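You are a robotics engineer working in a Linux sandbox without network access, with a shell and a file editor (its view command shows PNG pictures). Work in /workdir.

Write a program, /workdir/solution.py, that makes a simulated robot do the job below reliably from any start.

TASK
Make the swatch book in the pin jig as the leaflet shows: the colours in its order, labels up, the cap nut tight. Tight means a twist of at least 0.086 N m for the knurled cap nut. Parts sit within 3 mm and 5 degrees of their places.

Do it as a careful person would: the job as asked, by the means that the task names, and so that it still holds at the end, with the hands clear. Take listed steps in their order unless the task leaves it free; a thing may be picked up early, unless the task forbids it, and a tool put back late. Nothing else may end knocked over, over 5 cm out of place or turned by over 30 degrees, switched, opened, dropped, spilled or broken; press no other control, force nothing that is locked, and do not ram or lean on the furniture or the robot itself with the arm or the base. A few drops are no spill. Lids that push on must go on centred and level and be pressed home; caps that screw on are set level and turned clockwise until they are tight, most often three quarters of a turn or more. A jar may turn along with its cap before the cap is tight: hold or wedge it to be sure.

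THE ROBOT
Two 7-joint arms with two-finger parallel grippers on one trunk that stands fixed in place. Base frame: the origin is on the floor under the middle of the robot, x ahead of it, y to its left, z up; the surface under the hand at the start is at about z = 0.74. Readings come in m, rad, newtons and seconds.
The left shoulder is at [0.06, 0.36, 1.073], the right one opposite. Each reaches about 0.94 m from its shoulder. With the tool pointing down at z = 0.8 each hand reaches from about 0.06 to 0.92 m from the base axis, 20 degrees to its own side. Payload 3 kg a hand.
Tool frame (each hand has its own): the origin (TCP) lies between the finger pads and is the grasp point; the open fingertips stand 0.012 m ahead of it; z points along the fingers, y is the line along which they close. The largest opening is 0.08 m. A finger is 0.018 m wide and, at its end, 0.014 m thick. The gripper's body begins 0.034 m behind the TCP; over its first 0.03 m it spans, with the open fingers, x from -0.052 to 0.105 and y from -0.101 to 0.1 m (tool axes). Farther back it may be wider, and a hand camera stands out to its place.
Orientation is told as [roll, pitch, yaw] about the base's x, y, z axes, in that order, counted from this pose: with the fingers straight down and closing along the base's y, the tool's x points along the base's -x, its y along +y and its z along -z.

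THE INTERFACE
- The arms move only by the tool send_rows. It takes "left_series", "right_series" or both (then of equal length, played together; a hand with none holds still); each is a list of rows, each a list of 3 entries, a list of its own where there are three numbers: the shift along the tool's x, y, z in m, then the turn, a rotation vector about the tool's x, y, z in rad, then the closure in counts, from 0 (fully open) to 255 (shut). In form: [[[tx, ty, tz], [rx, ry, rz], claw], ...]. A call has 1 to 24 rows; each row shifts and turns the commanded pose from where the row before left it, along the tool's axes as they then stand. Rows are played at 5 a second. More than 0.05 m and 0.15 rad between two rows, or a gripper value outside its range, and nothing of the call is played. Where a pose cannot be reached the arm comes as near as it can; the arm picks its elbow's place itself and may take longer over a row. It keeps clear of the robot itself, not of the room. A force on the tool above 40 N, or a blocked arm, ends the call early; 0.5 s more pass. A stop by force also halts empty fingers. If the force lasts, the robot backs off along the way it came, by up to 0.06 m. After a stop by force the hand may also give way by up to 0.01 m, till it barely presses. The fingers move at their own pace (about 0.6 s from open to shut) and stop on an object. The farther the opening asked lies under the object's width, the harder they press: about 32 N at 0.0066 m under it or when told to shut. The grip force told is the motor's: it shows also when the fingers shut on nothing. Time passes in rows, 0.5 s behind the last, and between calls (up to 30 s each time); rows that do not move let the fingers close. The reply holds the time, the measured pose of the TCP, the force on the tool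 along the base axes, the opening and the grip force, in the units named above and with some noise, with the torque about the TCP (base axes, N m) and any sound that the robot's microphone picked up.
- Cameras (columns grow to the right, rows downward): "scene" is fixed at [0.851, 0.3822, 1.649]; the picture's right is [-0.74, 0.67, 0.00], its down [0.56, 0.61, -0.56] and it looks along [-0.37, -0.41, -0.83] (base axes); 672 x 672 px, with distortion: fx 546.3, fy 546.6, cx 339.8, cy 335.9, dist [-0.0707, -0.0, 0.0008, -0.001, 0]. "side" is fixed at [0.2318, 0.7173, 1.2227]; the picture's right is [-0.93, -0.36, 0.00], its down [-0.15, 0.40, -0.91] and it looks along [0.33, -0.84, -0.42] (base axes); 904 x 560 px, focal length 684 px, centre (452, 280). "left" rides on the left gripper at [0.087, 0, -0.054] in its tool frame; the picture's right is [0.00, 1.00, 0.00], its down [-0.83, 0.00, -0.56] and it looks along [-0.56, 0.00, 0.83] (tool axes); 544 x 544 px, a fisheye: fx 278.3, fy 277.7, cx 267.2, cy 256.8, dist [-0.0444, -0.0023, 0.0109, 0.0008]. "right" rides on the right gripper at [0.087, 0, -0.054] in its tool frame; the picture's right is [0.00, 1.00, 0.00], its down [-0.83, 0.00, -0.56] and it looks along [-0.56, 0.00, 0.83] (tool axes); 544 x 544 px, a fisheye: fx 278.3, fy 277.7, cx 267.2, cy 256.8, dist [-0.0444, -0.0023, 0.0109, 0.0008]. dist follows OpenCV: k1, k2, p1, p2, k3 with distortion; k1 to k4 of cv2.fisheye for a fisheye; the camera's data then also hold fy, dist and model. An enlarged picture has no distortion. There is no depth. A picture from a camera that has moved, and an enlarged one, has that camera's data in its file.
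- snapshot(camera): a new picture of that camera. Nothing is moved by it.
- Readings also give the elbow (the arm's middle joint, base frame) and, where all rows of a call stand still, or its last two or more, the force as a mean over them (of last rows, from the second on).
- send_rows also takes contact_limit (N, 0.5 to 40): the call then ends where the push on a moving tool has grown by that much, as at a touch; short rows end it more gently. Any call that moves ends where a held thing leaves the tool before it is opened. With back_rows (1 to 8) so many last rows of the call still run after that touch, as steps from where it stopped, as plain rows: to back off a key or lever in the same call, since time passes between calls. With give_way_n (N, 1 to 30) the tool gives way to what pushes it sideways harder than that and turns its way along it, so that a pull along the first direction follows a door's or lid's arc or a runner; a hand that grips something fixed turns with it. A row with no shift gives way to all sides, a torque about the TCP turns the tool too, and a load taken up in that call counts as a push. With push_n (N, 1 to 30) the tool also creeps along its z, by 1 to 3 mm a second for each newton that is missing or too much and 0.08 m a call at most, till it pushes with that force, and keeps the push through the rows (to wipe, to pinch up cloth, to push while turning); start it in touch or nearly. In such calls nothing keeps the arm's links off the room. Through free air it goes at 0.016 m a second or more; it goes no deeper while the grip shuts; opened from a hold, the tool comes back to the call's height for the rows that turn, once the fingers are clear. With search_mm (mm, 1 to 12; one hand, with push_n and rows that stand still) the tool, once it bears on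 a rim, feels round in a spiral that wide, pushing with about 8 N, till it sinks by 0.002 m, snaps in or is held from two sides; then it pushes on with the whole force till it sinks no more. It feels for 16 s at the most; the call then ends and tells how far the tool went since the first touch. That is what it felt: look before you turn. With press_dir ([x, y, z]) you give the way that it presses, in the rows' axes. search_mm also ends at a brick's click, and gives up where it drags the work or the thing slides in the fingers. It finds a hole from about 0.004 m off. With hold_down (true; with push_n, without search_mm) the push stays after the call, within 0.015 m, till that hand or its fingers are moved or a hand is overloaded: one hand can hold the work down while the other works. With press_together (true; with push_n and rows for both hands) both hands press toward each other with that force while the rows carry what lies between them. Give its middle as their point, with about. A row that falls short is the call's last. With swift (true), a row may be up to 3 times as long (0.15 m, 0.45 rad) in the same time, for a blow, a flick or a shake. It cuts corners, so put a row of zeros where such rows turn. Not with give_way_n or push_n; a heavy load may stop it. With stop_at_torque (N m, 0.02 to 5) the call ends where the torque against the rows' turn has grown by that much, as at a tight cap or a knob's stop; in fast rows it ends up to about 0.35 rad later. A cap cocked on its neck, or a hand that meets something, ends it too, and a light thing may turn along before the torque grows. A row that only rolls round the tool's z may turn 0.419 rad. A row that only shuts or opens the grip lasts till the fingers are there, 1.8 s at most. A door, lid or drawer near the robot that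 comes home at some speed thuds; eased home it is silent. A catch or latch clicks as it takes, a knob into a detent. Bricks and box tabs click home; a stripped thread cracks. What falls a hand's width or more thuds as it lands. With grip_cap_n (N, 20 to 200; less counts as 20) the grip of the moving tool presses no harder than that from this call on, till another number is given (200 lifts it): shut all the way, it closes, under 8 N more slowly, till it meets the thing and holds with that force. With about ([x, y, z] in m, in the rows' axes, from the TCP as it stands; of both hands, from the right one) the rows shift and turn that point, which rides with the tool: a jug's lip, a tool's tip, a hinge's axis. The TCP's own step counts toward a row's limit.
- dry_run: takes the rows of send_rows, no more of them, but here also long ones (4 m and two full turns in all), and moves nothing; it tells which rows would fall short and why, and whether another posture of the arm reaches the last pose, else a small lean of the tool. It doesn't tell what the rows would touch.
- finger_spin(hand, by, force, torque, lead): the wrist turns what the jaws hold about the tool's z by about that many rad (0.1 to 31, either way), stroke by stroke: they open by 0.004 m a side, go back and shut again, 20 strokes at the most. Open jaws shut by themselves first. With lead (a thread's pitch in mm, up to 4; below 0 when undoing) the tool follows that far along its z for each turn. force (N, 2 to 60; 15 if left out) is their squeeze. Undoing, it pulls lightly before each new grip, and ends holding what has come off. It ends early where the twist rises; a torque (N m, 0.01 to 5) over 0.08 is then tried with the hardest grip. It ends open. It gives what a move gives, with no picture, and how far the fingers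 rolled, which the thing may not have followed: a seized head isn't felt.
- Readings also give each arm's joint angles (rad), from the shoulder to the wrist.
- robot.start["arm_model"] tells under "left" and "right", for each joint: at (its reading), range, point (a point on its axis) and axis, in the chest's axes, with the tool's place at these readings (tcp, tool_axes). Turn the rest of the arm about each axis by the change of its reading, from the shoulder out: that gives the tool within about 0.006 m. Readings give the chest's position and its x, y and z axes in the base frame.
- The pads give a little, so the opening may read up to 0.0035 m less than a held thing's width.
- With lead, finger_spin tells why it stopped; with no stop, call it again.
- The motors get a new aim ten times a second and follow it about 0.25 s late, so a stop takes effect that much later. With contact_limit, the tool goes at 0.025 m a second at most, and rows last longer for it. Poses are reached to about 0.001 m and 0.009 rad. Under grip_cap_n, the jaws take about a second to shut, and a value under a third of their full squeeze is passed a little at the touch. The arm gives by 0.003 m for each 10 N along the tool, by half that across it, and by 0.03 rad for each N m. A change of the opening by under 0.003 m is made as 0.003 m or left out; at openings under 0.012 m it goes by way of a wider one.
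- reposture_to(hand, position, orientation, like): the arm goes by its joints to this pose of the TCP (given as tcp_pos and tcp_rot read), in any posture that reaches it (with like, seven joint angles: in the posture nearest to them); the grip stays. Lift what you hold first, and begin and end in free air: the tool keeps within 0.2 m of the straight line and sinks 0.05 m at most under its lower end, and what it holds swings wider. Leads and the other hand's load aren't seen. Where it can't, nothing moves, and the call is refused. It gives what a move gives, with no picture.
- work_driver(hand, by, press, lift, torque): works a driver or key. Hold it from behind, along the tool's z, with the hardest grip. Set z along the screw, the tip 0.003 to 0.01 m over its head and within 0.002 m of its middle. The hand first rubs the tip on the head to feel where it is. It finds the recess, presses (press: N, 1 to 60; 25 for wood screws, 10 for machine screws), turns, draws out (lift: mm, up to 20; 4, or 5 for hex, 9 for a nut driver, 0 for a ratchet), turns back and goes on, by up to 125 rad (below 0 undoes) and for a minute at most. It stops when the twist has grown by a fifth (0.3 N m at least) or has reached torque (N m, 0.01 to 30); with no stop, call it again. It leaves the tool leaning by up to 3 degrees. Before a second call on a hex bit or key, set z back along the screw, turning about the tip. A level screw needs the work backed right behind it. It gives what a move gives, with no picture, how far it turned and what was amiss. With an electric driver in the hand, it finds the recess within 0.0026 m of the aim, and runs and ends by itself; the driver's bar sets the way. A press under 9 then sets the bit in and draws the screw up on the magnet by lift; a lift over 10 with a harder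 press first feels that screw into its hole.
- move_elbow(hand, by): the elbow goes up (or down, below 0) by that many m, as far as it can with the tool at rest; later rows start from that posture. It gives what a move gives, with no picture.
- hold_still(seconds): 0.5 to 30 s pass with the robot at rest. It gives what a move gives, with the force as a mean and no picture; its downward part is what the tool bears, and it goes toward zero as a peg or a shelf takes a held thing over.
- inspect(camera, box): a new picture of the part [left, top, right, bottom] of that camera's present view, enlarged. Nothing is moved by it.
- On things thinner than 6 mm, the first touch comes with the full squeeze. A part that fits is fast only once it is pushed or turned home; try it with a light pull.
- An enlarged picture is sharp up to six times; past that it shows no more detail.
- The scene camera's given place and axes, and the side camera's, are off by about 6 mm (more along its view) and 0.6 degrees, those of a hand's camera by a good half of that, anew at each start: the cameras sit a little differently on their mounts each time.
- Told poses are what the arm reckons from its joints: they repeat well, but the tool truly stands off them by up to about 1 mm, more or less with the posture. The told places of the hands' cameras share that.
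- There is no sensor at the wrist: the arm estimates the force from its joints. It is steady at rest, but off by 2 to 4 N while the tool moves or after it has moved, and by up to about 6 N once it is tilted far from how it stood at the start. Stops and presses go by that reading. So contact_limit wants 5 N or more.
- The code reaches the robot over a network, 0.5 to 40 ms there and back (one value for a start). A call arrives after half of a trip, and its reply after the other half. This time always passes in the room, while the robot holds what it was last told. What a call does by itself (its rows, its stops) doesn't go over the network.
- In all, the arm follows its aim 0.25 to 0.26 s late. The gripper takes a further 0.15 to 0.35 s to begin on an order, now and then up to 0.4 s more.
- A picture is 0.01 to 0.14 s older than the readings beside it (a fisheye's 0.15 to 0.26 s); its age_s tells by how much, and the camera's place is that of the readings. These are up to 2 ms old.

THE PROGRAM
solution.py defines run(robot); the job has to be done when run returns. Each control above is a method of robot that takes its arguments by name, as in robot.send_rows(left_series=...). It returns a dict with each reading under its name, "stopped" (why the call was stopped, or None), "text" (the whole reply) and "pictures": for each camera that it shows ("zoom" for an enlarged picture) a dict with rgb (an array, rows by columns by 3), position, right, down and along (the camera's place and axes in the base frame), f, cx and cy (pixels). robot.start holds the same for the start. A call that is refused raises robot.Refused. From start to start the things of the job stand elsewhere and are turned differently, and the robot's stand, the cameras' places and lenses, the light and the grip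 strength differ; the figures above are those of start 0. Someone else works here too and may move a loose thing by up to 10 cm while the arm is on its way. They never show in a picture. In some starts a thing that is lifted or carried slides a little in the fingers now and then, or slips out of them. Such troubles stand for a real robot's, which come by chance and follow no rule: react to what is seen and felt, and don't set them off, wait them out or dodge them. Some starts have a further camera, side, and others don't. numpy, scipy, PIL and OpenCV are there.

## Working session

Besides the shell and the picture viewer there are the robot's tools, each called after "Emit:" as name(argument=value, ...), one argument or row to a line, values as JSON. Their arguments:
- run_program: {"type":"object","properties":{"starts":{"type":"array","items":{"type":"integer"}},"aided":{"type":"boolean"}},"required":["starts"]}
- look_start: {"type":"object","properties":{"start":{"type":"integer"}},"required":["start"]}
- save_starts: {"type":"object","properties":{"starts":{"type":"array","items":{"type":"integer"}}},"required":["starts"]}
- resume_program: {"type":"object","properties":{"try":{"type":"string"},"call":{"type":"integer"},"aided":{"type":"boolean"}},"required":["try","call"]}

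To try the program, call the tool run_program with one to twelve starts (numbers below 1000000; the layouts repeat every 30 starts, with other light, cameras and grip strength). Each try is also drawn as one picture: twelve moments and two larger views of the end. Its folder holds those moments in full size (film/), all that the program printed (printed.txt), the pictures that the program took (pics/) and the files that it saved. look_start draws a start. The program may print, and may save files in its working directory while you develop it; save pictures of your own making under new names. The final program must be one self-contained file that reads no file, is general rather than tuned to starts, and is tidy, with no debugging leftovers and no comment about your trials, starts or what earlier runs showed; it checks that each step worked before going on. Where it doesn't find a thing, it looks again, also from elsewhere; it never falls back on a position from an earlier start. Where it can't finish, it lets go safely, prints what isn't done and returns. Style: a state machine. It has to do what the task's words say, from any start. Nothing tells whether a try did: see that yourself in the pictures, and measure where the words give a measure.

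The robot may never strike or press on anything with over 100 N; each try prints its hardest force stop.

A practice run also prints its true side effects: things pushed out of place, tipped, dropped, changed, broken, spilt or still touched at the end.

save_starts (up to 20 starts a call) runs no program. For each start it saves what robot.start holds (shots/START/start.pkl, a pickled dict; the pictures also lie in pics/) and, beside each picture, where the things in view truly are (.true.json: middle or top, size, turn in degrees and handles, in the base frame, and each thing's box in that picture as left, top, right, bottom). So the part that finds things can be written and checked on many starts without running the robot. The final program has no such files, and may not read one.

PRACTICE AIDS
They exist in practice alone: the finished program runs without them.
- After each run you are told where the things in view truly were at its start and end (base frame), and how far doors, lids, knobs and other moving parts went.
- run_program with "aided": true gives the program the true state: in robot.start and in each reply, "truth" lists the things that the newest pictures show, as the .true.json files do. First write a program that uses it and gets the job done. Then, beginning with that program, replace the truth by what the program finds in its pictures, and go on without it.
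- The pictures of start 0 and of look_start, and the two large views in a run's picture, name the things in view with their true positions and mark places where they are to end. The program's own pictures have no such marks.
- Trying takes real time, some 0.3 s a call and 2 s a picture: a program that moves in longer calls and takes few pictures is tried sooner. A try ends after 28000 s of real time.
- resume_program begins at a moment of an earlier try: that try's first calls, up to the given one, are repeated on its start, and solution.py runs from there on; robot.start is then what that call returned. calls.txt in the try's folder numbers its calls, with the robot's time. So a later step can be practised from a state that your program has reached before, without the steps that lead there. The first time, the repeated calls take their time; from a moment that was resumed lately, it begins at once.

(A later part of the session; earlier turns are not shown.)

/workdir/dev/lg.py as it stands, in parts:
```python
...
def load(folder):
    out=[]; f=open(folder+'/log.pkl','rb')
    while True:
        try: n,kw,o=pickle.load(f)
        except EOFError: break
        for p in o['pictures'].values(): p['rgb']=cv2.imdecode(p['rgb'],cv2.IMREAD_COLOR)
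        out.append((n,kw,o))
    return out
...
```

Emit:
run_program(
  starts=[191,193,195,196,199,201,202,203,204,205,206,211],
)

```text
start 191: the program ran to its end; ended at 657 s after 370 calls; force stops 0; side effects: none; picture: runs/052_start191/film.png
truly, at the start (base frame, m): back cover middle [0.504, -0.374, 0.776], turned 58.0 degrees; sample board middle [0.532, 0.131, 0.755], turned -90.0 degrees; sample board middle [0.491, -0.373, 0.755], turned -93.0 degrees; sample board middle [0.647, -0.385, 0.755], turned -95.0 degrees; sample board middle [0.688, 0.131, 0.755], turned -89.0 degrees; sample board middle [0.503, -0.21, 0.755], turned -94.0 degrees; sample board middle [0.532, 0.049, 0.755], turned -91.0 degrees; sample board middle [0.653, -0.303, 0.755], turned -93.0 degrees; sample board middle [0.688, 0.049, 0.755], turned -91.0 degrees; sample board middle [0.532, 0.213, 0.755], turned -90.0 degrees; sample board middle [0.497, -0.292, 0.755], turned -94.0 degrees; sample board middle [0.688, 0.213, 0.755], turned -91.0 degrees; title cover middle [0.659, -0.221, 0.755], turned -94.0 degrees; knurled cap nut middle [0.689, -0.459, 0.746], turned -17.0 degrees; stitcher flywheel middle [0.59, -0.588, 1.195], turned to -0.0 degrees (shut 0.0, open 360.0); stitcher driver middle [0.484, -0.686, 1.034], slid to -0.0 (shut 0.0, open 0.028)
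truly, at the end (base frame, m): back cover middle [0.627, -0.07, 0.777], turned -90.0 degrees; sample board middle [0.627, -0.07, 0.762], turned -90.0 degrees; sample board middle [0.628, -0.07, 0.764], turned -90.0 degrees; sample board middle [0.628, -0.07, 0.767], turned -90.0 degrees; sample board middle [0.628, -0.071, 0.769], turned -90.0 degrees; sample board middle [0.628, -0.071, 0.772], turned -90.0 degrees; sample board middle [0.628, -0.07, 0.774], turned -90.0 degrees; sample board middle [0.628, -0.07, 0.776], turned -90.0 degrees; sample board middle [0.628, -0.071, 0.779], turned -90.0 degrees; sample board middle [0.628, -0.071, 0.781], turned -90.0 degrees; sample board middle [0.628, -0.07, 0.784], turned -90.0 degrees; sample board middle [0.628, -0.071, 0.786], turned -90.0 degrees; title cover middle [0.628, -0.07, 0.789], turned -90.0 degrees; knurled cap nut middle [0.676, -0.07, 0.796], turned 155.0 degrees; punched section middle [0.495, 0.38, 0.829], turned -90.0 degrees; back board middle [0.557, 0.38, 0.829], turned -90.0 degrees
truly, parts that move: stitcher flywheel turns from 0 (shut) to 360 (open) degrees: -0 at the start, -0 to -0 on the way, -0 at the end; stitcher driver slides from 0 (shut) to 28 (open) mm: -0 at the start, -0 to -0 on the way, -0 at the end
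The swatch book is done.

start 193: the program ran to its end; ended at 759 s after 375 calls; force stops 0; side effects: none; picture: runs/052_start193/film.png
truly, at the start (base frame, m): back cover middle [0.548, -0.374, 0.776], turned -90.0 degrees; sample board middle [0.56, 0.151, 0.755], turned -84.0 degrees; sample board middle [0.545, -0.405, 0.755], turned -88.0 degrees; sample board middle [0.701, -0.401, 0.755], turned -90.0 degrees; sample board middle [0.715, 0.168, 0.755], turned -83.0 degrees; sample board middle [0.541, -0.241, 0.755], turned -89.0 degrees; sample board middle [0.569, 0.069, 0.755], turned -84.0 degrees; sample board middle [0.699, -0.319, 0.755], turned -87.0 degrees; sample board middle [0.725, 0.087, 0.755], turned -85.0 degrees; sample board middle [0.551, 0.232, 0.755], turned -83.0 degrees; sample board middle [0.543, -0.322, 0.755], turned -89.0 degrees; sample board middle [0.706, 0.25, 0.755], turned -85.0 degrees; title cover middle [0.697, -0.237, 0.755], turned -89.0 degrees; knurled cap nut middle [0.908, -0.323, 0.746], turned -65.0 degrees; stitcher flywheel middle [0.64, -0.588, 1.195], turned to -0.0 degrees (shut 0.0, open 360.0); drying rack middle [0.638, 0.16, 0.747], turned -84.0 degrees
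truly, at the end (base frame, m): back cover middle [0.678, -0.07, 0.777], turned -90.0 degrees; sample board middle [0.678, -0.07, 0.762], turned -90.0 degrees; sample board middle [0.679, -0.07, 0.764], turned -90.0 degrees; sample board middle [0.679, -0.07, 0.767], turned -90.0 degrees; sample board middle [0.678, -0.07, 0.769], turned -90.0 degrees; sample board middle [0.679, -0.07, 0.772], turned -90.0 degrees; sample board middle [0.678, -0.07, 0.774], turned -90.0 degrees; sample board middle [0.678, -0.071, 0.776], turned -90.0 degrees; sample board middle [0.679, -0.071, 0.779], turned -90.0 degrees; sample board middle [0.679, -0.07, 0.781], turned -90.0 degrees; sample board middle [0.679, -0.07, 0.784], turned -90.0 degrees; sample board middle [0.679, -0.07, 0.786], turned -90.0 degrees; title cover middle [0.679, -0.07, 0.789], turned -90.0 degrees; knurled cap nut middle [0.727, -0.07, 0.796], turned -108.0 degrees; punched section middle [0.545, 0.38, 0.829], turned -90.0 degrees; back board middle [0.607, 0.38, 0.829], turned -90.0 degrees
truly, parts that move: stitcher flywheel turns from 0 (shut) to 360 (open) degrees: -0 at the start, -0 to -0 on the way, -0 at the end
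The swatch book is done.

start 195: the program ran to its end; ended at 757 s after 417 calls; force stops 0; side effects: none; picture: runs/052_start195/film.png
truly, at the start (base frame, m): back cover middle [0.312, -0.348, 0.776], turned -149.0 degrees; sample board middle [0.397, 0.176, 0.755], turned -96.0 degrees; sample board middle [0.349, -0.354, 0.755], turned -91.0 degrees; sample board middle [0.505, -0.36, 0.755], turned -93.0 degrees; sample board middle [0.552, 0.16, 0.755], turned -95.0 degrees; sample board middle [0.355, -0.19, 0.755], turned -92.0 degrees; sample board middle [0.389, 0.094, 0.755], turned -96.0 degrees; sample board middle [0.508, -0.278, 0.755], turned -91.0 degrees; sample board middle [0.544, 0.078, 0.755], turned -97.0 degrees; sample board middle [0.405, 0.257, 0.755], turned -95.0 degrees; sample board middle [0.352, -0.272, 0.755], turned -92.0 degrees; sample board middle [0.56, 0.241, 0.755], turned -97.0 degrees; title cover middle [0.511, -0.196, 0.755], turned -92.0 degrees; knurled cap nut middle [0.614, -0.324, 0.746], turned -27.0 degrees; drying rack middle [0.474, 0.168, 0.747], turned -96.0 degrees; drying rack middle [0.43, -0.275, 0.747], turned -92.0 degrees
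truly, at the end (base frame, m): back cover middle [0.478, -0.07, 0.777], turned -90.0 degrees; sample board middle [0.477, -0.07, 0.762], turned -90.0 degrees; sample board middle [0.478, -0.071, 0.764], turned -90.0 degrees; sample board middle [0.478, -0.07, 0.767], turned -90.0 degrees; sample board middle [0.478, -0.07, 0.769], turned -90.0 degrees; sample board middle [0.478, -0.071, 0.772], turned -90.0 degrees; sample board middle [0.478, -0.071, 0.774], turned -90.0 degrees; sample board middle [0.478, -0.071, 0.776], turned -90.0 degrees; sample board middle [0.478, -0.071, 0.779], turned -90.0 degrees; sample board middle [0.478, -0.07, 0.781], turned -90.0 degrees; sample board middle [0.478, -0.07, 0.784], turned -90.0 degrees; sample board middle [0.478, -0.07, 0.786], turned -90.0 degrees; title cover middle [0.478, -0.07, 0.789], turned -90.0 degrees; knurled cap nut middle [0.526, -0.071, 0.796], turned -20.0 degrees; back board middle [0.407, 0.38, 0.829], turned -90.0 degrees; punched section middle [0.345, 0.38, 0.829], turned -90.0 degrees
The swatch book is done.

start 196: the program ran to its end; ended at 654 s after 335 calls; force stops 0; side effects: none; picture: runs/052_start196/film.png
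truly, at the start (base frame, m): back cover middle [0.449, -0.362, 0.776], turned 119.0 degrees; sample board middle [0.47, 0.118, 0.755], turned -90.0 degrees; sample board middle [0.452, -0.383, 0.755], turned -92.0 degrees; sample board middle [0.608, -0.389, 0.755], turned -94.0 degrees; sample board middle [0.626, 0.118, 0.755], turned -89.0 degrees; sample board middle [0.459, -0.219, 0.755], turned -93.0 degrees; sample board middle [0.47, 0.036, 0.755], turned -90.0 degrees; sample board middle [0.611, -0.308, 0.755], turned -91.0 degrees; sample board middle [0.626, 0.036, 0.755], turned -91.0 degrees; sample board middle [0.469, 0.2, 0.755], turned -89.0 degrees; sample board middle [0.455, -0.301, 0.755], turned -92.0 degrees; sample board middle [0.625, 0.2, 0.755], turned -91.0 degrees; title cover middle [0.615, -0.226, 0.755], turned -92.0 degrees; knurled cap nut middle [0.595, -0.475, 0.746], turned 26.0 degrees; stitcher flywheel middle [0.54, -0.588, 1.195], turned to -0.0 degrees (shut 0.0, open 360.0); stitcher driver middle [0.434, -0.686, 1.034], slid to -0.0 (shut 0.0, open 0.028)
truly, at the end (base frame, m): back cover middle [0.579, -0.07, 0.777], turned -90.0 degrees; sample board middle [0.579, -0.07, 0.762], turned -90.0 degrees; sample board middle [0.579, -0.07, 0.764], turned -90.0 degrees; sample board middle [0.579, -0.07, 0.767], turned -90.0 degrees; sample board middle [0.579, -0.07, 0.769], turned -90.0 degrees; sample board middle [0.578, -0.07, 0.772], turned -90.0 degrees; sample board middle [0.578, -0.07, 0.774], turned -90.0 degrees; sample board middle [0.579, -0.071, 0.776], turned -90.0 degrees; sample board middle [0.579, -0.071, 0.779], turned -90.0 degrees; sample board middle [0.579, -0.071, 0.781], turned -90.0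 degrees; sample board middle [0.579, -0.07, 0.784], turned -90.0 degrees; sample board middle [0.579, -0.07, 0.786], turned -90.0 degrees; title cover middle [0.579, -0.07, 0.789], turned -90.0 degrees; knurled cap nut middle [0.627, -0.07, 0.796], turned -165.0 degrees; punched section middle [0.445, 0.38, 0.829], turned -90.0 degrees; back board middle [0.507, 0.38, 0.829], turned -90.0 degrees
truly, parts that move: stitcher flywheel turns from 0 (shut) to 360 (open) degrees: -0 at the start, -0 to -0 on the way, -0 at the end; stitcher driver slides from 0 (shut) to 28 (open) mm: -0 at the start, -0 to -0 on the way, -0 at the end
The swatch book is done.

start 199: the program ran to its end; ended at 698 s after 364 calls; force stops 0; side effects: none; picture: runs/052_start199/film.png
truly, at the start (base frame, m): back cover middle [0.522, -0.289, 0.776], turned 25.0 degrees; sample board middle [0.431, 0.176, 0.755], turned -90.0 degrees; sample board middle [0.392, -0.368, 0.755], turned -88.0 degrees; sample board middle [0.548, -0.364, 0.755], turned -90.0 degrees; sample board middle [0.587, 0.177, 0.755], turned -89.0 degrees; sample board middle [0.388, -0.204, 0.755], turned -89.0 degrees; sample board middle [0.432, 0.094, 0.755], turned -90.0 degrees; sample board middle [0.546, -0.282, 0.755], turned -87.0 degrees; sample board middle [0.588, 0.095, 0.755], turned -91.0 degrees; sample board middle [0.431, 0.258, 0.755], turned -89.0 degrees; sample board middle [0.39, -0.286, 0.755], turned -88.0 degrees; sample board middle [0.587, 0.259, 0.755], turned -91.0 degrees; title cover middle [0.544, -0.2, 0.755], turned -88.0 degrees; knurled cap nut middle [0.511, -0.447, 0.746], turned 11.0 degrees; drying rack middle [0.468, -0.284, 0.747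], turned -88.0 degrees; cover rest middle [0.383, -0.07, 0.747], turned -90.0 degrees
truly, at the end (base frame, m): back cover middle [0.529, -0.07, 0.777], turned -90.0 degrees; sample board middle [0.528, -0.07, 0.762], turned -90.0 degrees; sample board middle [0.529, -0.07, 0.764], turned -90.0 degrees; sample board middle [0.528, -0.071, 0.767], turned -90.0 degrees; sample board middle [0.528, -0.071, 0.769], turned -90.0 degrees; sample board middle [0.528, -0.071, 0.772], turned -90.0 degrees; sample board middle [0.529, -0.071, 0.774], turned -90.0 degrees; sample board middle [0.528, -0.07, 0.776], turned -90.0 degrees; sample board middle [0.529, -0.071, 0.779], turned -90.0 degrees; sample board middle [0.529, -0.07, 0.781], turned -90.0 degrees; sample board middle [0.528, -0.07, 0.784], turned -90.0 degrees; sample board middle [0.529, -0.07, 0.786], turned -90.0 degrees; title cover middle [0.528, -0.07, 0.789], turned -90.0 degrees; knurled cap nut middle [0.577, -0.071, 0.796], turned 100.0 degrees; back board middle [0.457, 0.38, 0.829], turned -90.0 degrees; punched section middle [0.395, 0.38, 0.829], turned -90.0 degrees
truly, parts that move: stitcher driver slides from 0 (shut) to 28 (open) mm: -0 at the start, -0 to -0 on the way, -0 at the end
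teal: it caught on the post or a pin
The swatch book is done.

start 201: the program ran to its end; ended at 695 s after 384 calls; force stops 0; side effects: none; picture: runs/052_start201/film.png
truly, at the start (base frame, m): back cover middle [0.718, 0.078, 0.776], turned 159.0 degrees; sample board middle [0.542, 0.17, 0.755], turned -100.0 degrees; sample board middle [0.53, -0.351, 0.755], turned -95.0 degrees; sample board middle [0.685, -0.366, 0.755], turned -97.0 degrees; sample board middle [0.696, 0.146, 0.755], turned -97.0 degrees; sample board middle [0.546, -0.188, 0.755], turned -96.0 degrees; sample board middle [0.528, 0.09, 0.755], turned -101.0 degrees; sample board middle [0.693, -0.285, 0.755], turned -94.0 degrees; sample board middle [0.681, 0.063, 0.755], turned -101.0 degrees; sample board middle [0.556, 0.251, 0.755], turned -100.0 degrees; sample board middle [0.538, -0.269, 0.755], turned -95.0 degrees; sample board middle [0.71, 0.224, 0.755], turned -101.0 degrees; title cover middle [0.701, -0.203, 0.755], turned -96.0 degrees; knurled cap nut middle [0.777, -0.356, 0.746], turned -175.0 degrees; drying rack middle [0.615, -0.277, 0.747], turned -96.0 degrees; drying rack middle [0.619, 0.157, 0.747], turned -100.0 degrees
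truly, at the end (base frame, m): back cover middle [0.628, -0.07, 0.777], turned -90.0 degrees; sample board middle [0.628, -0.07, 0.762], turned -90.0 degrees; sample board middle [0.628, -0.07, 0.764], turned -90.0 degrees; sample board middle [0.628, -0.071, 0.767], turned -90.0 degrees; sample board middle [0.628, -0.07, 0.769], turned -90.0 degrees; sample board middle [0.628, -0.071, 0.772], turned -90.0 degrees; sample board middle [0.628, -0.071, 0.774], turned -90.0 degrees; sample board middle [0.628, -0.071, 0.776], turned -90.0 degrees; sample board middle [0.628, -0.071, 0.779], turned -90.0 degrees; sample board middle [0.628, -0.07, 0.781], turned -90.0 degrees; sample board middle [0.628, -0.071, 0.784], turned -90.0 degrees; sample board middle [0.628, -0.07, 0.786], turned -90.0 degrees; title cover middle [0.628, -0.07, 0.789], turned -90.0 degrees; knurled cap nut middle [0.677, -0.071, 0.796], turned -93.0 degrees; punched section middle [0.495, 0.38, 0.829], turned -90.0 degrees; back board middle [0.557, 0.38, 0.829], turned -90.0 degrees
The swatch book is done.

start 202: the program ran to its end; ended at 708 s after 384 calls; force stops 0; side effects: none; picture: runs/052_start202/film.png
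truly, at the start (base frame, m): back cover middle [0.608, -0.356, 0.776], turned -78.0 degrees; sample board middle [0.583, 0.071, 0.755], turned -80.0 degrees; sample board middle [0.572, -0.409, 0.755], turned -93.0 degrees; sample board middle [0.728, -0.42, 0.755], turned -95.0 degrees; sample board middle [0.737, 0.098, 0.755], turned -79.0 degrees; sample board middle [0.584, -0.246, 0.755], turned -94.0 degrees; sample board middle [0.597, -0.01, 0.755], turned -81.0 degrees; sample board middle [0.733, -0.339, 0.755], turned -93.0 degrees; sample board middle [0.751, 0.017, 0.755], turned -81.0 degrees; sample board middle [0.569, 0.152, 0.755], turned -80.0 degrees; sample board middle [0.578, -0.327, 0.755], turned -94.0 degrees; sample board middle [0.723, 0.178, 0.755], turned -81.0 degrees; title cover middle [0.739, -0.257, 0.755], turned -94.0 degrees; knurled cap nut middle [0.818, -0.506, 0.746], turned 75.0 degrees; drying rack middle [0.656, -0.333, 0.747], turned -94.0 degrees; stitcher flywheel middle [0.64, -0.638, 1.195], turned to -0.0 degrees (shut 0.0, open 360.0)
truly, at the end (base frame, m): back cover middle [0.679, -0.12, 0.777], turned -91.0 degrees; sample board middle [0.678, -0.12, 0.762], turned -91.0 degrees; sample board middle [0.679, -0.12, 0.764], turned -91.0 degrees; sample board middle [0.678, -0.12, 0.767], turned -90.0 degrees; sample board middle [0.679, -0.12, 0.769], turned -90.0 degrees; sample board middle [0.678, -0.12, 0.772], turned -90.0 degrees; sample board middle [0.679, -0.12, 0.774], turned -91.0 degrees; sample board middle [0.679, -0.12, 0.776], turned -90.0 degrees; sample board middle [0.678, -0.12, 0.779], turned -90.0 degrees; sample board middle [0.678, -0.12, 0.781], turned -90.0 degrees; sample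 board middle [0.678, -0.12, 0.784], turned -91.0 degrees; sample board middle [0.679, -0.12, 0.786], turned -90.0 degrees; title cover middle [0.678, -0.12, 0.789], turned -91.0 degrees; knurled cap nut middle [0.727, -0.121, 0.796], turned -115.0 degrees; punched section middle [0.545, 0.33, 0.829], turned -90.0 degrees; back board middle [0.607, 0.33, 0.829], turned -90.0 degrees
truly, parts that move: stitcher flywheel turns from 0 (shut) to 360 (open) degrees: -0 at the start, -0 to -0 on the way, -0 at the end
blue: it caught on the post or a pin
The swatch book is done.

start 203: the program ran to its end; ended at 730 s after 398 calls; force stops 0; side effects: none; picture: runs/052_start203/film.png
truly, at the start (base frame, m): back cover middle [0.587, 0.063, 0.776], turned 157.0 degrees; sample board middle [0.606, 0.16, 0.755], turned -91.0 degrees; sample board middle [0.574, -0.391, 0.755], turned -88.0 degrees; sample board middle [0.73, -0.387, 0.755], turned -90.0 degrees; sample board middle [0.762, 0.158, 0.755], turned -90.0 degrees; sample board middle [0.57, -0.227, 0.755], turned -89.0 degrees; sample board middle [0.605, 0.078, 0.755], turned -91.0 degrees; sample board middle [0.728, -0.305, 0.755], turned -88.0 degrees; sample board middle [0.761, 0.076, 0.755], turned -92.0 degrees; sample board middle [0.607, 0.242, 0.755], turned -90.0 degrees; sample board middle [0.572, -0.309, 0.755], turned -88.0 degrees; sample board middle [0.763, 0.239, 0.755], turned -92.0 degrees; title cover middle [0.726, -0.223, 0.755], turned -89.0 degrees; knurled cap nut middle [0.474, -0.302, 0.746], turned 73.0 degrees; back board middle [0.607, 0.38, 0.829], turned -90.0 degrees; punched section middle [0.669, 0.38, 0.829], turned -90.0 degrees
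truly, at the end (base frame, m): back cover middle [0.678, -0.07, 0.777], turned -90.0 degrees; sample board middle [0.678, -0.07, 0.762], turned -90.0 degrees; sample board middle [0.678, -0.07, 0.764], turned -90.0 degrees; sample board middle [0.678, -0.07, 0.767], turned -90.0 degrees; sample board middle [0.678, -0.07, 0.769], turned -90.0 degrees; sample board middle [0.678, -0.07, 0.772], turned -90.0 degrees; sample board middle [0.678, -0.07, 0.774], turned -90.0 degrees; sample board middle [0.678, -0.07, 0.776], turned -90.0 degrees; sample board middle [0.678, -0.07, 0.779], turned -90.0 degrees; sample board middle [0.678, -0.07, 0.781], turned -90.0 degrees; sample board middle [0.678, -0.07, 0.784], turned -90.0 degrees; sample board middle [0.678, -0.07, 0.786], turned -90.0 degrees; title cover middle [0.678, -0.07, 0.789], turned -90.0 degrees; knurled cap nut middle [0.726, -0.071, 0.796], turned 155.0 degrees; punched section middle [0.545, 0.38, 0.829], turned -90.0 degrees; back board middle [0.607, 0.38, 0.829], turned -90.0 degrees
cap nut: the fingers did not get at it
The swatch book is done.

start 204: the program ran to its end; ended at 732 s after 393 calls; force stops 0; side effects: none; picture: runs/052_start204/film.png
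truly, at the start (base frame, m): back cover middle [0.487, -0.236, 0.776], turned 134.0 degrees; sample board middle [0.45, 0.162, 0.755], turned -88.0 degrees; sample board middle [0.463, -0.362, 0.755], turned -89.0 degrees; sample board middle [0.619, -0.362, 0.755], turned -91.0 degrees; sample board middle [0.606, 0.167, 0.755], turned -87.0 degrees; sample board middle [0.463, -0.198, 0.755], turned -90.0 degrees; sample board middle [0.453, 0.08, 0.755], turned -89.0 degrees; sample board middle [0.619, -0.28, 0.755], turned -89.0 degrees; sample board middle [0.609, 0.085, 0.755], turned -89.0 degrees; sample board middle [0.447, 0.244, 0.755], turned -88.0 degrees; sample board middle [0.463, -0.28, 0.755], turned -90.0 degrees; sample board middle [0.603, 0.249, 0.755], turned -89.0 degrees; title cover middle [0.619, -0.198, 0.755], turned -90.0 degrees; knurled cap nut middle [0.428, -0.427, 0.746], turned 70.0 degrees; punched section middle [0.631, 0.38, 0.829], turned -90.0 degrees; punched section middle [0.569, 0.38, 0.829], turned -90.0 degrees
truly, at the end (base frame, m): back cover middle [0.578, -0.07, 0.777], turned -90.0 degrees; sample board middle [0.578, -0.07, 0.762], turned -90.0 degrees; sample board middle [0.578, -0.071, 0.764], turned -90.0 degrees; sample board middle [0.578, -0.07, 0.767], turned -91.0 degrees; sample board middle [0.578, -0.07, 0.769], turned -90.0 degrees; sample board middle [0.578, -0.07, 0.772], turned -90.0 degrees; sample board middle [0.578, -0.07, 0.774], turned -90.0 degrees; sample board middle [0.578, -0.07, 0.776], turned -90.0 degrees; sample board middle [0.578, -0.07, 0.779], turned -90.0 degrees; sample board middle [0.578, -0.07, 0.781], turned -90.0 degrees; sample board middle [0.578, -0.07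, 0.784], turned -90.0 degrees; sample board middle [0.578, -0.07, 0.786], turned -90.0 degrees; title cover middle [0.578, -0.07, 0.789], turned -90.0 degrees; knurled cap nut middle [0.627, -0.07, 0.796], turned -137.0 degrees; punched section middle [0.445, 0.38, 0.829], turned -90.0 degrees; back board middle [0.507, 0.38, 0.829], turned -90.0 degrees
purple: it slipped out of the fingers
The swatch book is done.

start 205: the program ran to its end; ended at 694 s after 385 calls; force stops 0; side effects: none; picture: runs/052_start205/film.png
truly, at the start (base frame, m): back cover middle [0.345, 0.175, 0.776], turned 178.0 degrees; sample board middle [0.408, 0.082, 0.755], turned -86.0 degrees; sample board middle [0.409, -0.423, 0.755], turned -84.0 degrees; sample board middle [0.564, -0.409, 0.755], turned -86.0 degrees; sample board middle [0.564, 0.092, 0.755], turned -85.0 degrees; sample board middle [0.394, -0.26, 0.755], turned -85.0 degrees; sample board middle [0.414, 0.0, 0.755], turned -87.0 degrees; sample board middle [0.557, -0.327, 0.755], turned -84.0 degrees; sample board middle [0.569, 0.011, 0.755], turned -87.0 degrees; sample board middle [0.402, 0.164, 0.755], turned -86.0 degrees; sample board middle [0.401, -0.342, 0.755], turned -84.0 degrees; sample board middle [0.558, 0.174, 0.755], turned -87.0 degrees; title cover middle [0.549, -0.246, 0.755], turned -85.0 degrees; knurled cap nut middle [0.346, -0.495, 0.746], turned 143.0 degrees; drying rack middle [0.479, -0.335, 0.747], turned -85.0 degrees; punched section middle [0.581, 0.33, 0.829], turned -90.0 degrees
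truly, at the end (base frame, m): back cover middle [0.527, -0.12, 0.777], turned -91.0 degrees; sample board middle [0.527, -0.12, 0.762], turned -90.0 degrees; sample board middle [0.528, -0.12, 0.764], turned -91.0 degrees; sample board middle [0.528, -0.121, 0.767], turned -90.0 degrees; sample board middle [0.527, -0.12, 0.769], turned -90.0 degrees; sample board middle [0.528, -0.12, 0.772], turned -90.0 degrees; sample board middle [0.528, -0.12, 0.774], turned -90.0 degrees; sample board middle [0.528, -0.121, 0.776], turned -90.0 degrees; sample board middle [0.527, -0.12, 0.779], turned -90.0 degrees; sample board middle [0.527, -0.12, 0.781], turned -90.0 degrees; sample board middle [0.528, -0.12, 0.784], turned -90.0 degrees; sample board middle [0.528, -0.12, 0.786], turned -90.0 degrees; title cover middle [0.528, -0.12, 0.789], turned -90.0 degrees; knurled cap nut middle [0.576, -0.12, 0.796], turned -53.0 degrees; back board middle [0.457, 0.33, 0.829], turned -90.0 degrees; punched section middle [0.395, 0.33, 0.829], turned -90.0 degrees
truly, parts that move: stitcher flywheel turns from 0 (shut) to 360 (open) degrees: -0 at the start, -0 to -0 on the way, -0 at the end
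The swatch book is done.

start 206: the program ran to its end; ended at 646 s after 346 calls; force stops 0; side effects: none; picture: runs/052_start206/film.png
truly, at the start (base frame, m): back cover middle [0.473, -0.346, 0.776], turned -177.0 degrees; sample board middle [0.45, 0.133, 0.755], turned -90.0 degrees; sample board middle [0.454, -0.402, 0.755], turned -85.0 degrees; sample board middle [0.609, -0.391, 0.755], turned -87.0 degrees; sample board middle [0.606, 0.134, 0.755], turned -89.0 degrees; sample board middle [0.442, -0.239, 0.755], turned -86.0 degrees; sample board middle [0.451, 0.051, 0.755], turned -90.0 degrees; sample board middle [0.603, -0.309, 0.755], turned -85.0 degrees; sample board middle [0.607, 0.052, 0.755], turned -91.0 degrees; sample board middle [0.449, 0.215, 0.755], turned -89.0 degrees; sample board middle [0.448, -0.321, 0.755], turned -85.0 degrees; sample board middle [0.605, 0.216, 0.755], turned -91.0 degrees; title cover middle [0.597, -0.227, 0.755], turned -86.0 degrees; knurled cap nut middle [0.5, -0.479, 0.746], turned 70.0 degrees; stitcher flywheel middle [0.54, -0.588, 1.195], turned to -0.0 degrees (shut 0.0, open 360.0); leaflet middle [0.8, -0.074, 0.873], turned -89.0 degrees
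truly, at the end (base frame, m): back cover middle [0.578, -0.07, 0.777], turned -91.0 degrees; sample board middle [0.578, -0.07, 0.762], turned -90.0 degrees; sample board middle [0.577, -0.07, 0.764], turned -90.0 degrees; sample board middle [0.578, -0.07, 0.767], turned -90.0 degrees; sample board middle [0.577, -0.07, 0.769], turned -90.0 degrees; sample board middle [0.577, -0.07, 0.772], turned -91.0 degrees; sample board middle [0.577, -0.07, 0.774], turned -90.0 degrees; sample board middle [0.577, -0.07, 0.776], turned -90.0 degrees; sample board middle [0.577, -0.07, 0.779], turned -90.0 degrees; sample board middle [0.578, -0.071, 0.781], turned -90.0 degrees; sample board middle [0.577, -0.07, 0.784], turned -90.0 degrees; sample board middle [0.577, -0.07, 0.786], turned -90.0 degrees; title cover middle [0.577, -0.07, 0.789], turned -90.0 degrees; knurled cap nut middle [0.626, -0.071, 0.796], turned -120.0 degrees; punched section middle [0.445, 0.38, 0.829], turned -90.0 degrees; back board middle [0.507, 0.38, 0.829], turned -90.0 degrees
truly, parts that move: stitcher flywheel turns from 0 (shut) to 360 (open) degrees: -0 at the start, -0 to -0 on the way, -0 at the end
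white: it caught on the post or a pin
The swatch book is done.

start 211: the program ran to its end; ended at 723 s after 380 calls; force stops 0; side effects: none; picture: runs/052_start211/film.png
truly, at the start (base frame, m): back cover middle [0.559, -0.02, 0.776], turned 166.0 degrees; sample board middle [0.514, 0.039, 0.755], turned -93.0 degrees; sample board middle [0.508, -0.452, 0.755], turned -91.0 degrees; sample board middle [0.664, -0.457, 0.755], turned -93.0 degrees; sample board middle [0.67, 0.03, 0.755], turned -92.0 degrees; sample board middle [0.513, -0.289, 0.755], turned -92.0 degrees; sample board middle [0.51, -0.043, 0.755], turned -94.0 degrees; sample board middle [0.667, -0.375, 0.755], turned -91.0 degrees; sample board middle [0.666, -0.051, 0.755], turned -94.0 degrees; sample board middle [0.519, 0.121, 0.755], turned -93.0 degrees; sample board middle [0.511, -0.37, 0.755], turned -91.0 degrees; sample board middle [0.675, 0.112, 0.755], turned -94.0 degrees; title cover middle [0.669, -0.293, 0.755], turned -92.0 degrees; knurled cap nut middle [0.655, -0.559, 0.746], turned 50.0 degrees; drying rack middle [0.592, 0.035, 0.747], turned -93.0 degrees; punched section middle [0.681, 0.28, 0.829], turned -90.0 degrees
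truly, at the end (base frame, m): back cover middle [0.628, -0.17, 0.777], turned -90.0 degrees; sample board middle [0.629, -0.17, 0.762], turned -90.0 degrees; sample board middle [0.629, -0.17, 0.764], turned -90.0 degrees; sample board middle [0.628, -0.171, 0.767], turned -90.0 degrees; sample board middle [0.628, -0.171, 0.769], turned -90.0 degrees; sample board middle [0.629, -0.171, 0.772], turned -90.0 degrees; sample board middle [0.628, -0.171, 0.774], turned -90.0 degrees; sample board middle [0.628, -0.17, 0.776], turned -90.0 degrees; sample board middle [0.629, -0.171, 0.779], turned -90.0 degrees; sample board middle [0.629, -0.171, 0.781], turned -90.0 degrees; sample board middle [0.629, -0.17, 0.784], turned -90.0 degrees; sample board middle [0.629, -0.17, 0.786], turned -90.0 degrees; title cover middle [0.628, -0.17, 0.789], turned -90.0 degrees; knurled cap nut middle [0.677, -0.171, 0.796], turned -141.0 degrees; punched section middle [0.495, 0.28, 0.829], turned -90.0 degrees; back board middle [0.557, 0.28, 0.829], turned -90.0 degrees
The swatch book is done.
```

```bash
cd /workdir && ls runs/052_start204 && head -5 runs/052_start204/calls.txt | cut -c1-250 && for d in runs/052_start*; do echo "== $d"; grep -i "finger_spin" $d/calls.txt | cut -c1-200 | tail -2; done
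```

```text
calls.txt
film
film.png
pics
printed.txt
solution.py
1 1.0 s send_rows
2 1.0 s snapshot
3 3.0 s send_rows
4 5.9 s send_rows
5 5.9 s snapshot
== runs/052_start191
354 626.1 s finger_spin
366 651.8 s finger_spin
== runs/052_start193
365 729.6 s finger_spin
371 752.4 s finger_spin
== runs/052_start195
401 724.8 s finger_spin
413 751.3 s finger_spin
== runs/052_start196
325 626.8 s finger_spin
331 648.4 s finger_spin
== runs/052_start199
354 668.9 s finger_spin
360 692.0 s finger_spin
== runs/052_start201
368 663.2 s finger_spin
380 689.9 s finger_spin
== runs/052_start202
369 675.1 s finger_spin
380 702.6 s finger_spin
== runs/052_start203
388 703.9 s finger_spin
394 724.1 s finger_spin
== runs/052_start204
383 704.9 s finger_spin
389 726.5 s finger_spin
== runs/052_start205
371 659.6 s finger_spin
379 685.6 s finger_spin
== runs/052_start206
336 619.7 s finger_spin
342 640.4 s finger_spin
== runs/052_start211
369 692.2 s finger_spin
376 717.7 s finger_spin
```

View /workdir/runs/052_start204/film.png

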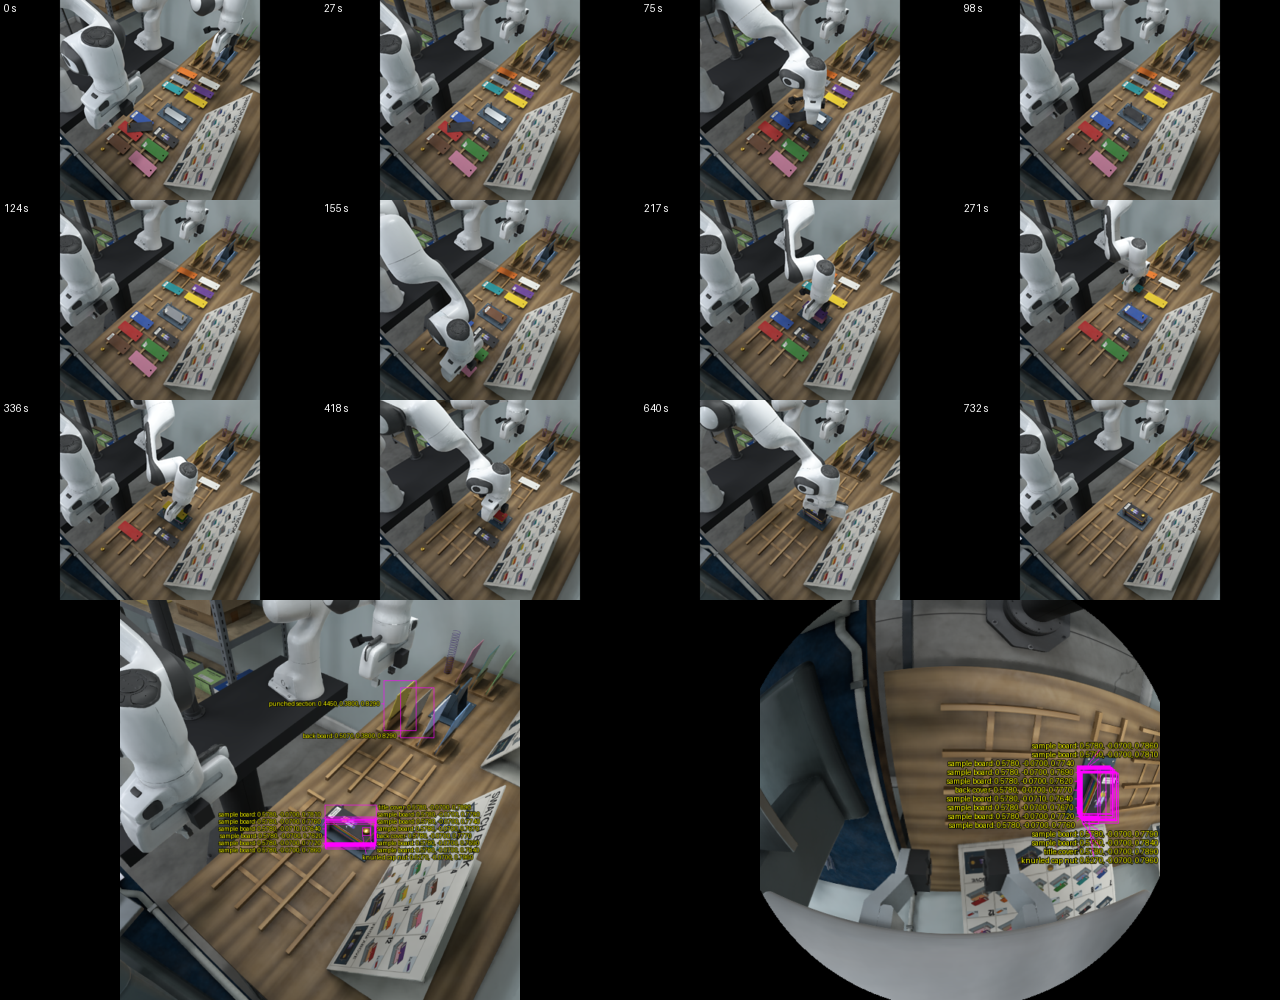

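```bash
cd /workdir && for d in runs/052_start*; do echo "$d $(grep -c finger_spin $d/calls.txt) : $(grep -B1 finger_spin $d/calls.txt | awk '/send_rows|snapshot|inspect/{t=$2} /finger_spin/{printf "%.0fs ", $2-t}')"; done; ls runs/052_start204/pics | wc -l; ls runs/052_start204/pics | head -8;  ls runs/052_start204/pics | tail -4
```

```text
runs/052_start191 4 : 51s 51s 27s 12s 
runs/052_start193 4 : 63s 60s 59s 14s 
runs/052_start195 6 : 60s 51s 26s 11s 12s 13s 
runs/052_start196 4 : 52s 51s 47s 14s 
runs/052_start199 4 : 69s 51s 36s 14s 
runs/052_start201 4 : 50s 50s 26s 13s 
runs/052_start202 4 : 51s 51s 35s 14s 
runs/052_start203 4 : 62s 53s 27s 12s 
runs/052_start204 6 : 52s 51s 16s 8s 14s 14s 
runs/052_start205 4 : 61s 51s 28s 15s 
runs/052_start206 4 : 52s 52s 27s 13s 
runs/052_start211 4 : 52s 52s 41s 14s 
220
000_left.json
000_left.png
000_right.json
000_right.png
000_scene.json
000_scene.png
000_side.json
000_side.png
439_right.json
439_right.png
440_zoom.json
440_zoom.png
```

```bash
cd /workdir && cat > dev/fin.py <<'E'
import sys,glob,json,cv2,numpy as np
# pictures taken from the checking pose over the jig
rows=[]
for run,jx,jy in (('204',.578,-.07),('199',.528,-.07),('202',.678,-.12),('206',.578,-.07)):
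    ims=[]
    for f in sorted(glob.glob(f'runs/052_start{run}/pics/*.json')):
        if not ('left' in f or 'right' in f): continue
        j=json.load(open(f)); p=np.array(j['position']); R=np.array([j['right'],j['down'],j['along']])
        if abs(p[0]-jx)<.006 and abs(p[1]-jy-.068)<.03 and .87<p[2]<.903:
            xs,ys=np.meshgrid(np.arange(-.035,.035,.0007),np.arange(-.07,.07,.0007))
            P=np.stack([jx+xs,jy-ys,np.full_like(xs,.76+.0024*len(ims))],-1)
            l=(P-p)@R.T; r=np.hypot(l[...,0],l[...,1]); a=np.arctan2(r,l[...,2]); b=a*np.polyval([*j['dist'][::-1],1],a*a)/r
            im=cv2.remap(cv2.imread(f[:-4]+'png'),np.float32(j['f']*l[...,0]*b+j['cx']),np.float32(j['fy']*l[...,1]*b+j['cy']),cv2.INTER_AREA)
            ims.append(np.clip(im*1.4,0,255).astype(np.uint8))
    print(run,len(ims)); ims=(ims+[ims[0]*0]*15)[:15]; rows.append(np.hstack(ims))
cv2.imwrite('v/fin.png',np.vstack(rows))
E
python dev/fin.py
```

```text
204 0Traceback (most recent call last):
  File "/workdir/dev/fin.py", line 15, in <module>
    print(run,len(ims)); ims=(ims+[ims[0]*0]*15)[:15]; rows.append(np.hstack(ims))
                                   ~~~^^^
IndexError: list index out of range
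```

View /workdir/v/fin.png

```text
The path /workdir/v/fin.png does not exist. Please provide a valid path.
```

```bash
cd /workdir && python - <<'E'
import glob,json,numpy as np
for f in sorted(glob.glob('runs/052_start204/pics/*.json'))[14:40]:
    j=json.load(open(f)); print(f[-16:],np.round(j['position'],3))
E
```

```text
s/032_right.json [ 0.442 -0.322  1.022]
s/035_right.json [ 0.53  -0.101  1.11 ]
s/039_right.json [ 0.531 -0.229  0.913]
s/048_right.json [ 0.541 -0.047  0.895]
s/059_right.json [ 0.542 -0.047  0.877]
s/066_right.json [ 0.511 -0.071  0.897]
cs/070_left.json [0.383 0.16  0.884]
cs/071_zoom.json [0.383 0.16  0.884]
cs/079_left.json [ 0.51  -0.07   0.869]
cs/082_left.json [ 0.509 -0.069  0.85 ]
cs/088_left.json [ 0.509 -0.07   0.895]
s/093_right.json [ 0.394 -0.368  0.887]
cs/094_zoom.json [ 0.394 -0.368  0.887]
s/102_right.json [ 0.502 -0.072  0.871]
s/105_right.json [ 0.502 -0.072  0.852]
s/112_right.json [ 0.512 -0.071  0.896]
s/114_right.json [ 0.552 -0.361  0.885]
cs/115_zoom.json [ 0.552 -0.361  0.885]
s/123_right.json [ 0.511 -0.071  0.872]
s/126_right.json [ 0.511 -0.071  0.851]
s/133_right.json [ 0.511 -0.071  0.896]
cs/136_left.json [0.535 0.164 0.884]
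cs/137_zoom.json [0.535 0.164 0.884]
cs/147_left.json [0.55  0.11  1.021]
cs/149_left.json [0.529 0.162 0.885]
cs/150_zoom.json [0.529 0.162 0.885]
```

```bash
cd /workdir && sed -i 's/abs(p\[0\]-jx)<.006 and abs(p\[1\]-jy-.068)<.03 and .87<p\[2\]<.903/abs(p[0]-jx+.07)<.012 and abs(p[1]-jy)<.005 and .882<p[2]<.903/; s/P=np.stack(\[jx+xs,jy-ys,/P=np.stack([jx-ys,jy-xs,/' dev/fin.py && python dev/fin.py
```

```text
204 20
199 18
202 18
206 18
```

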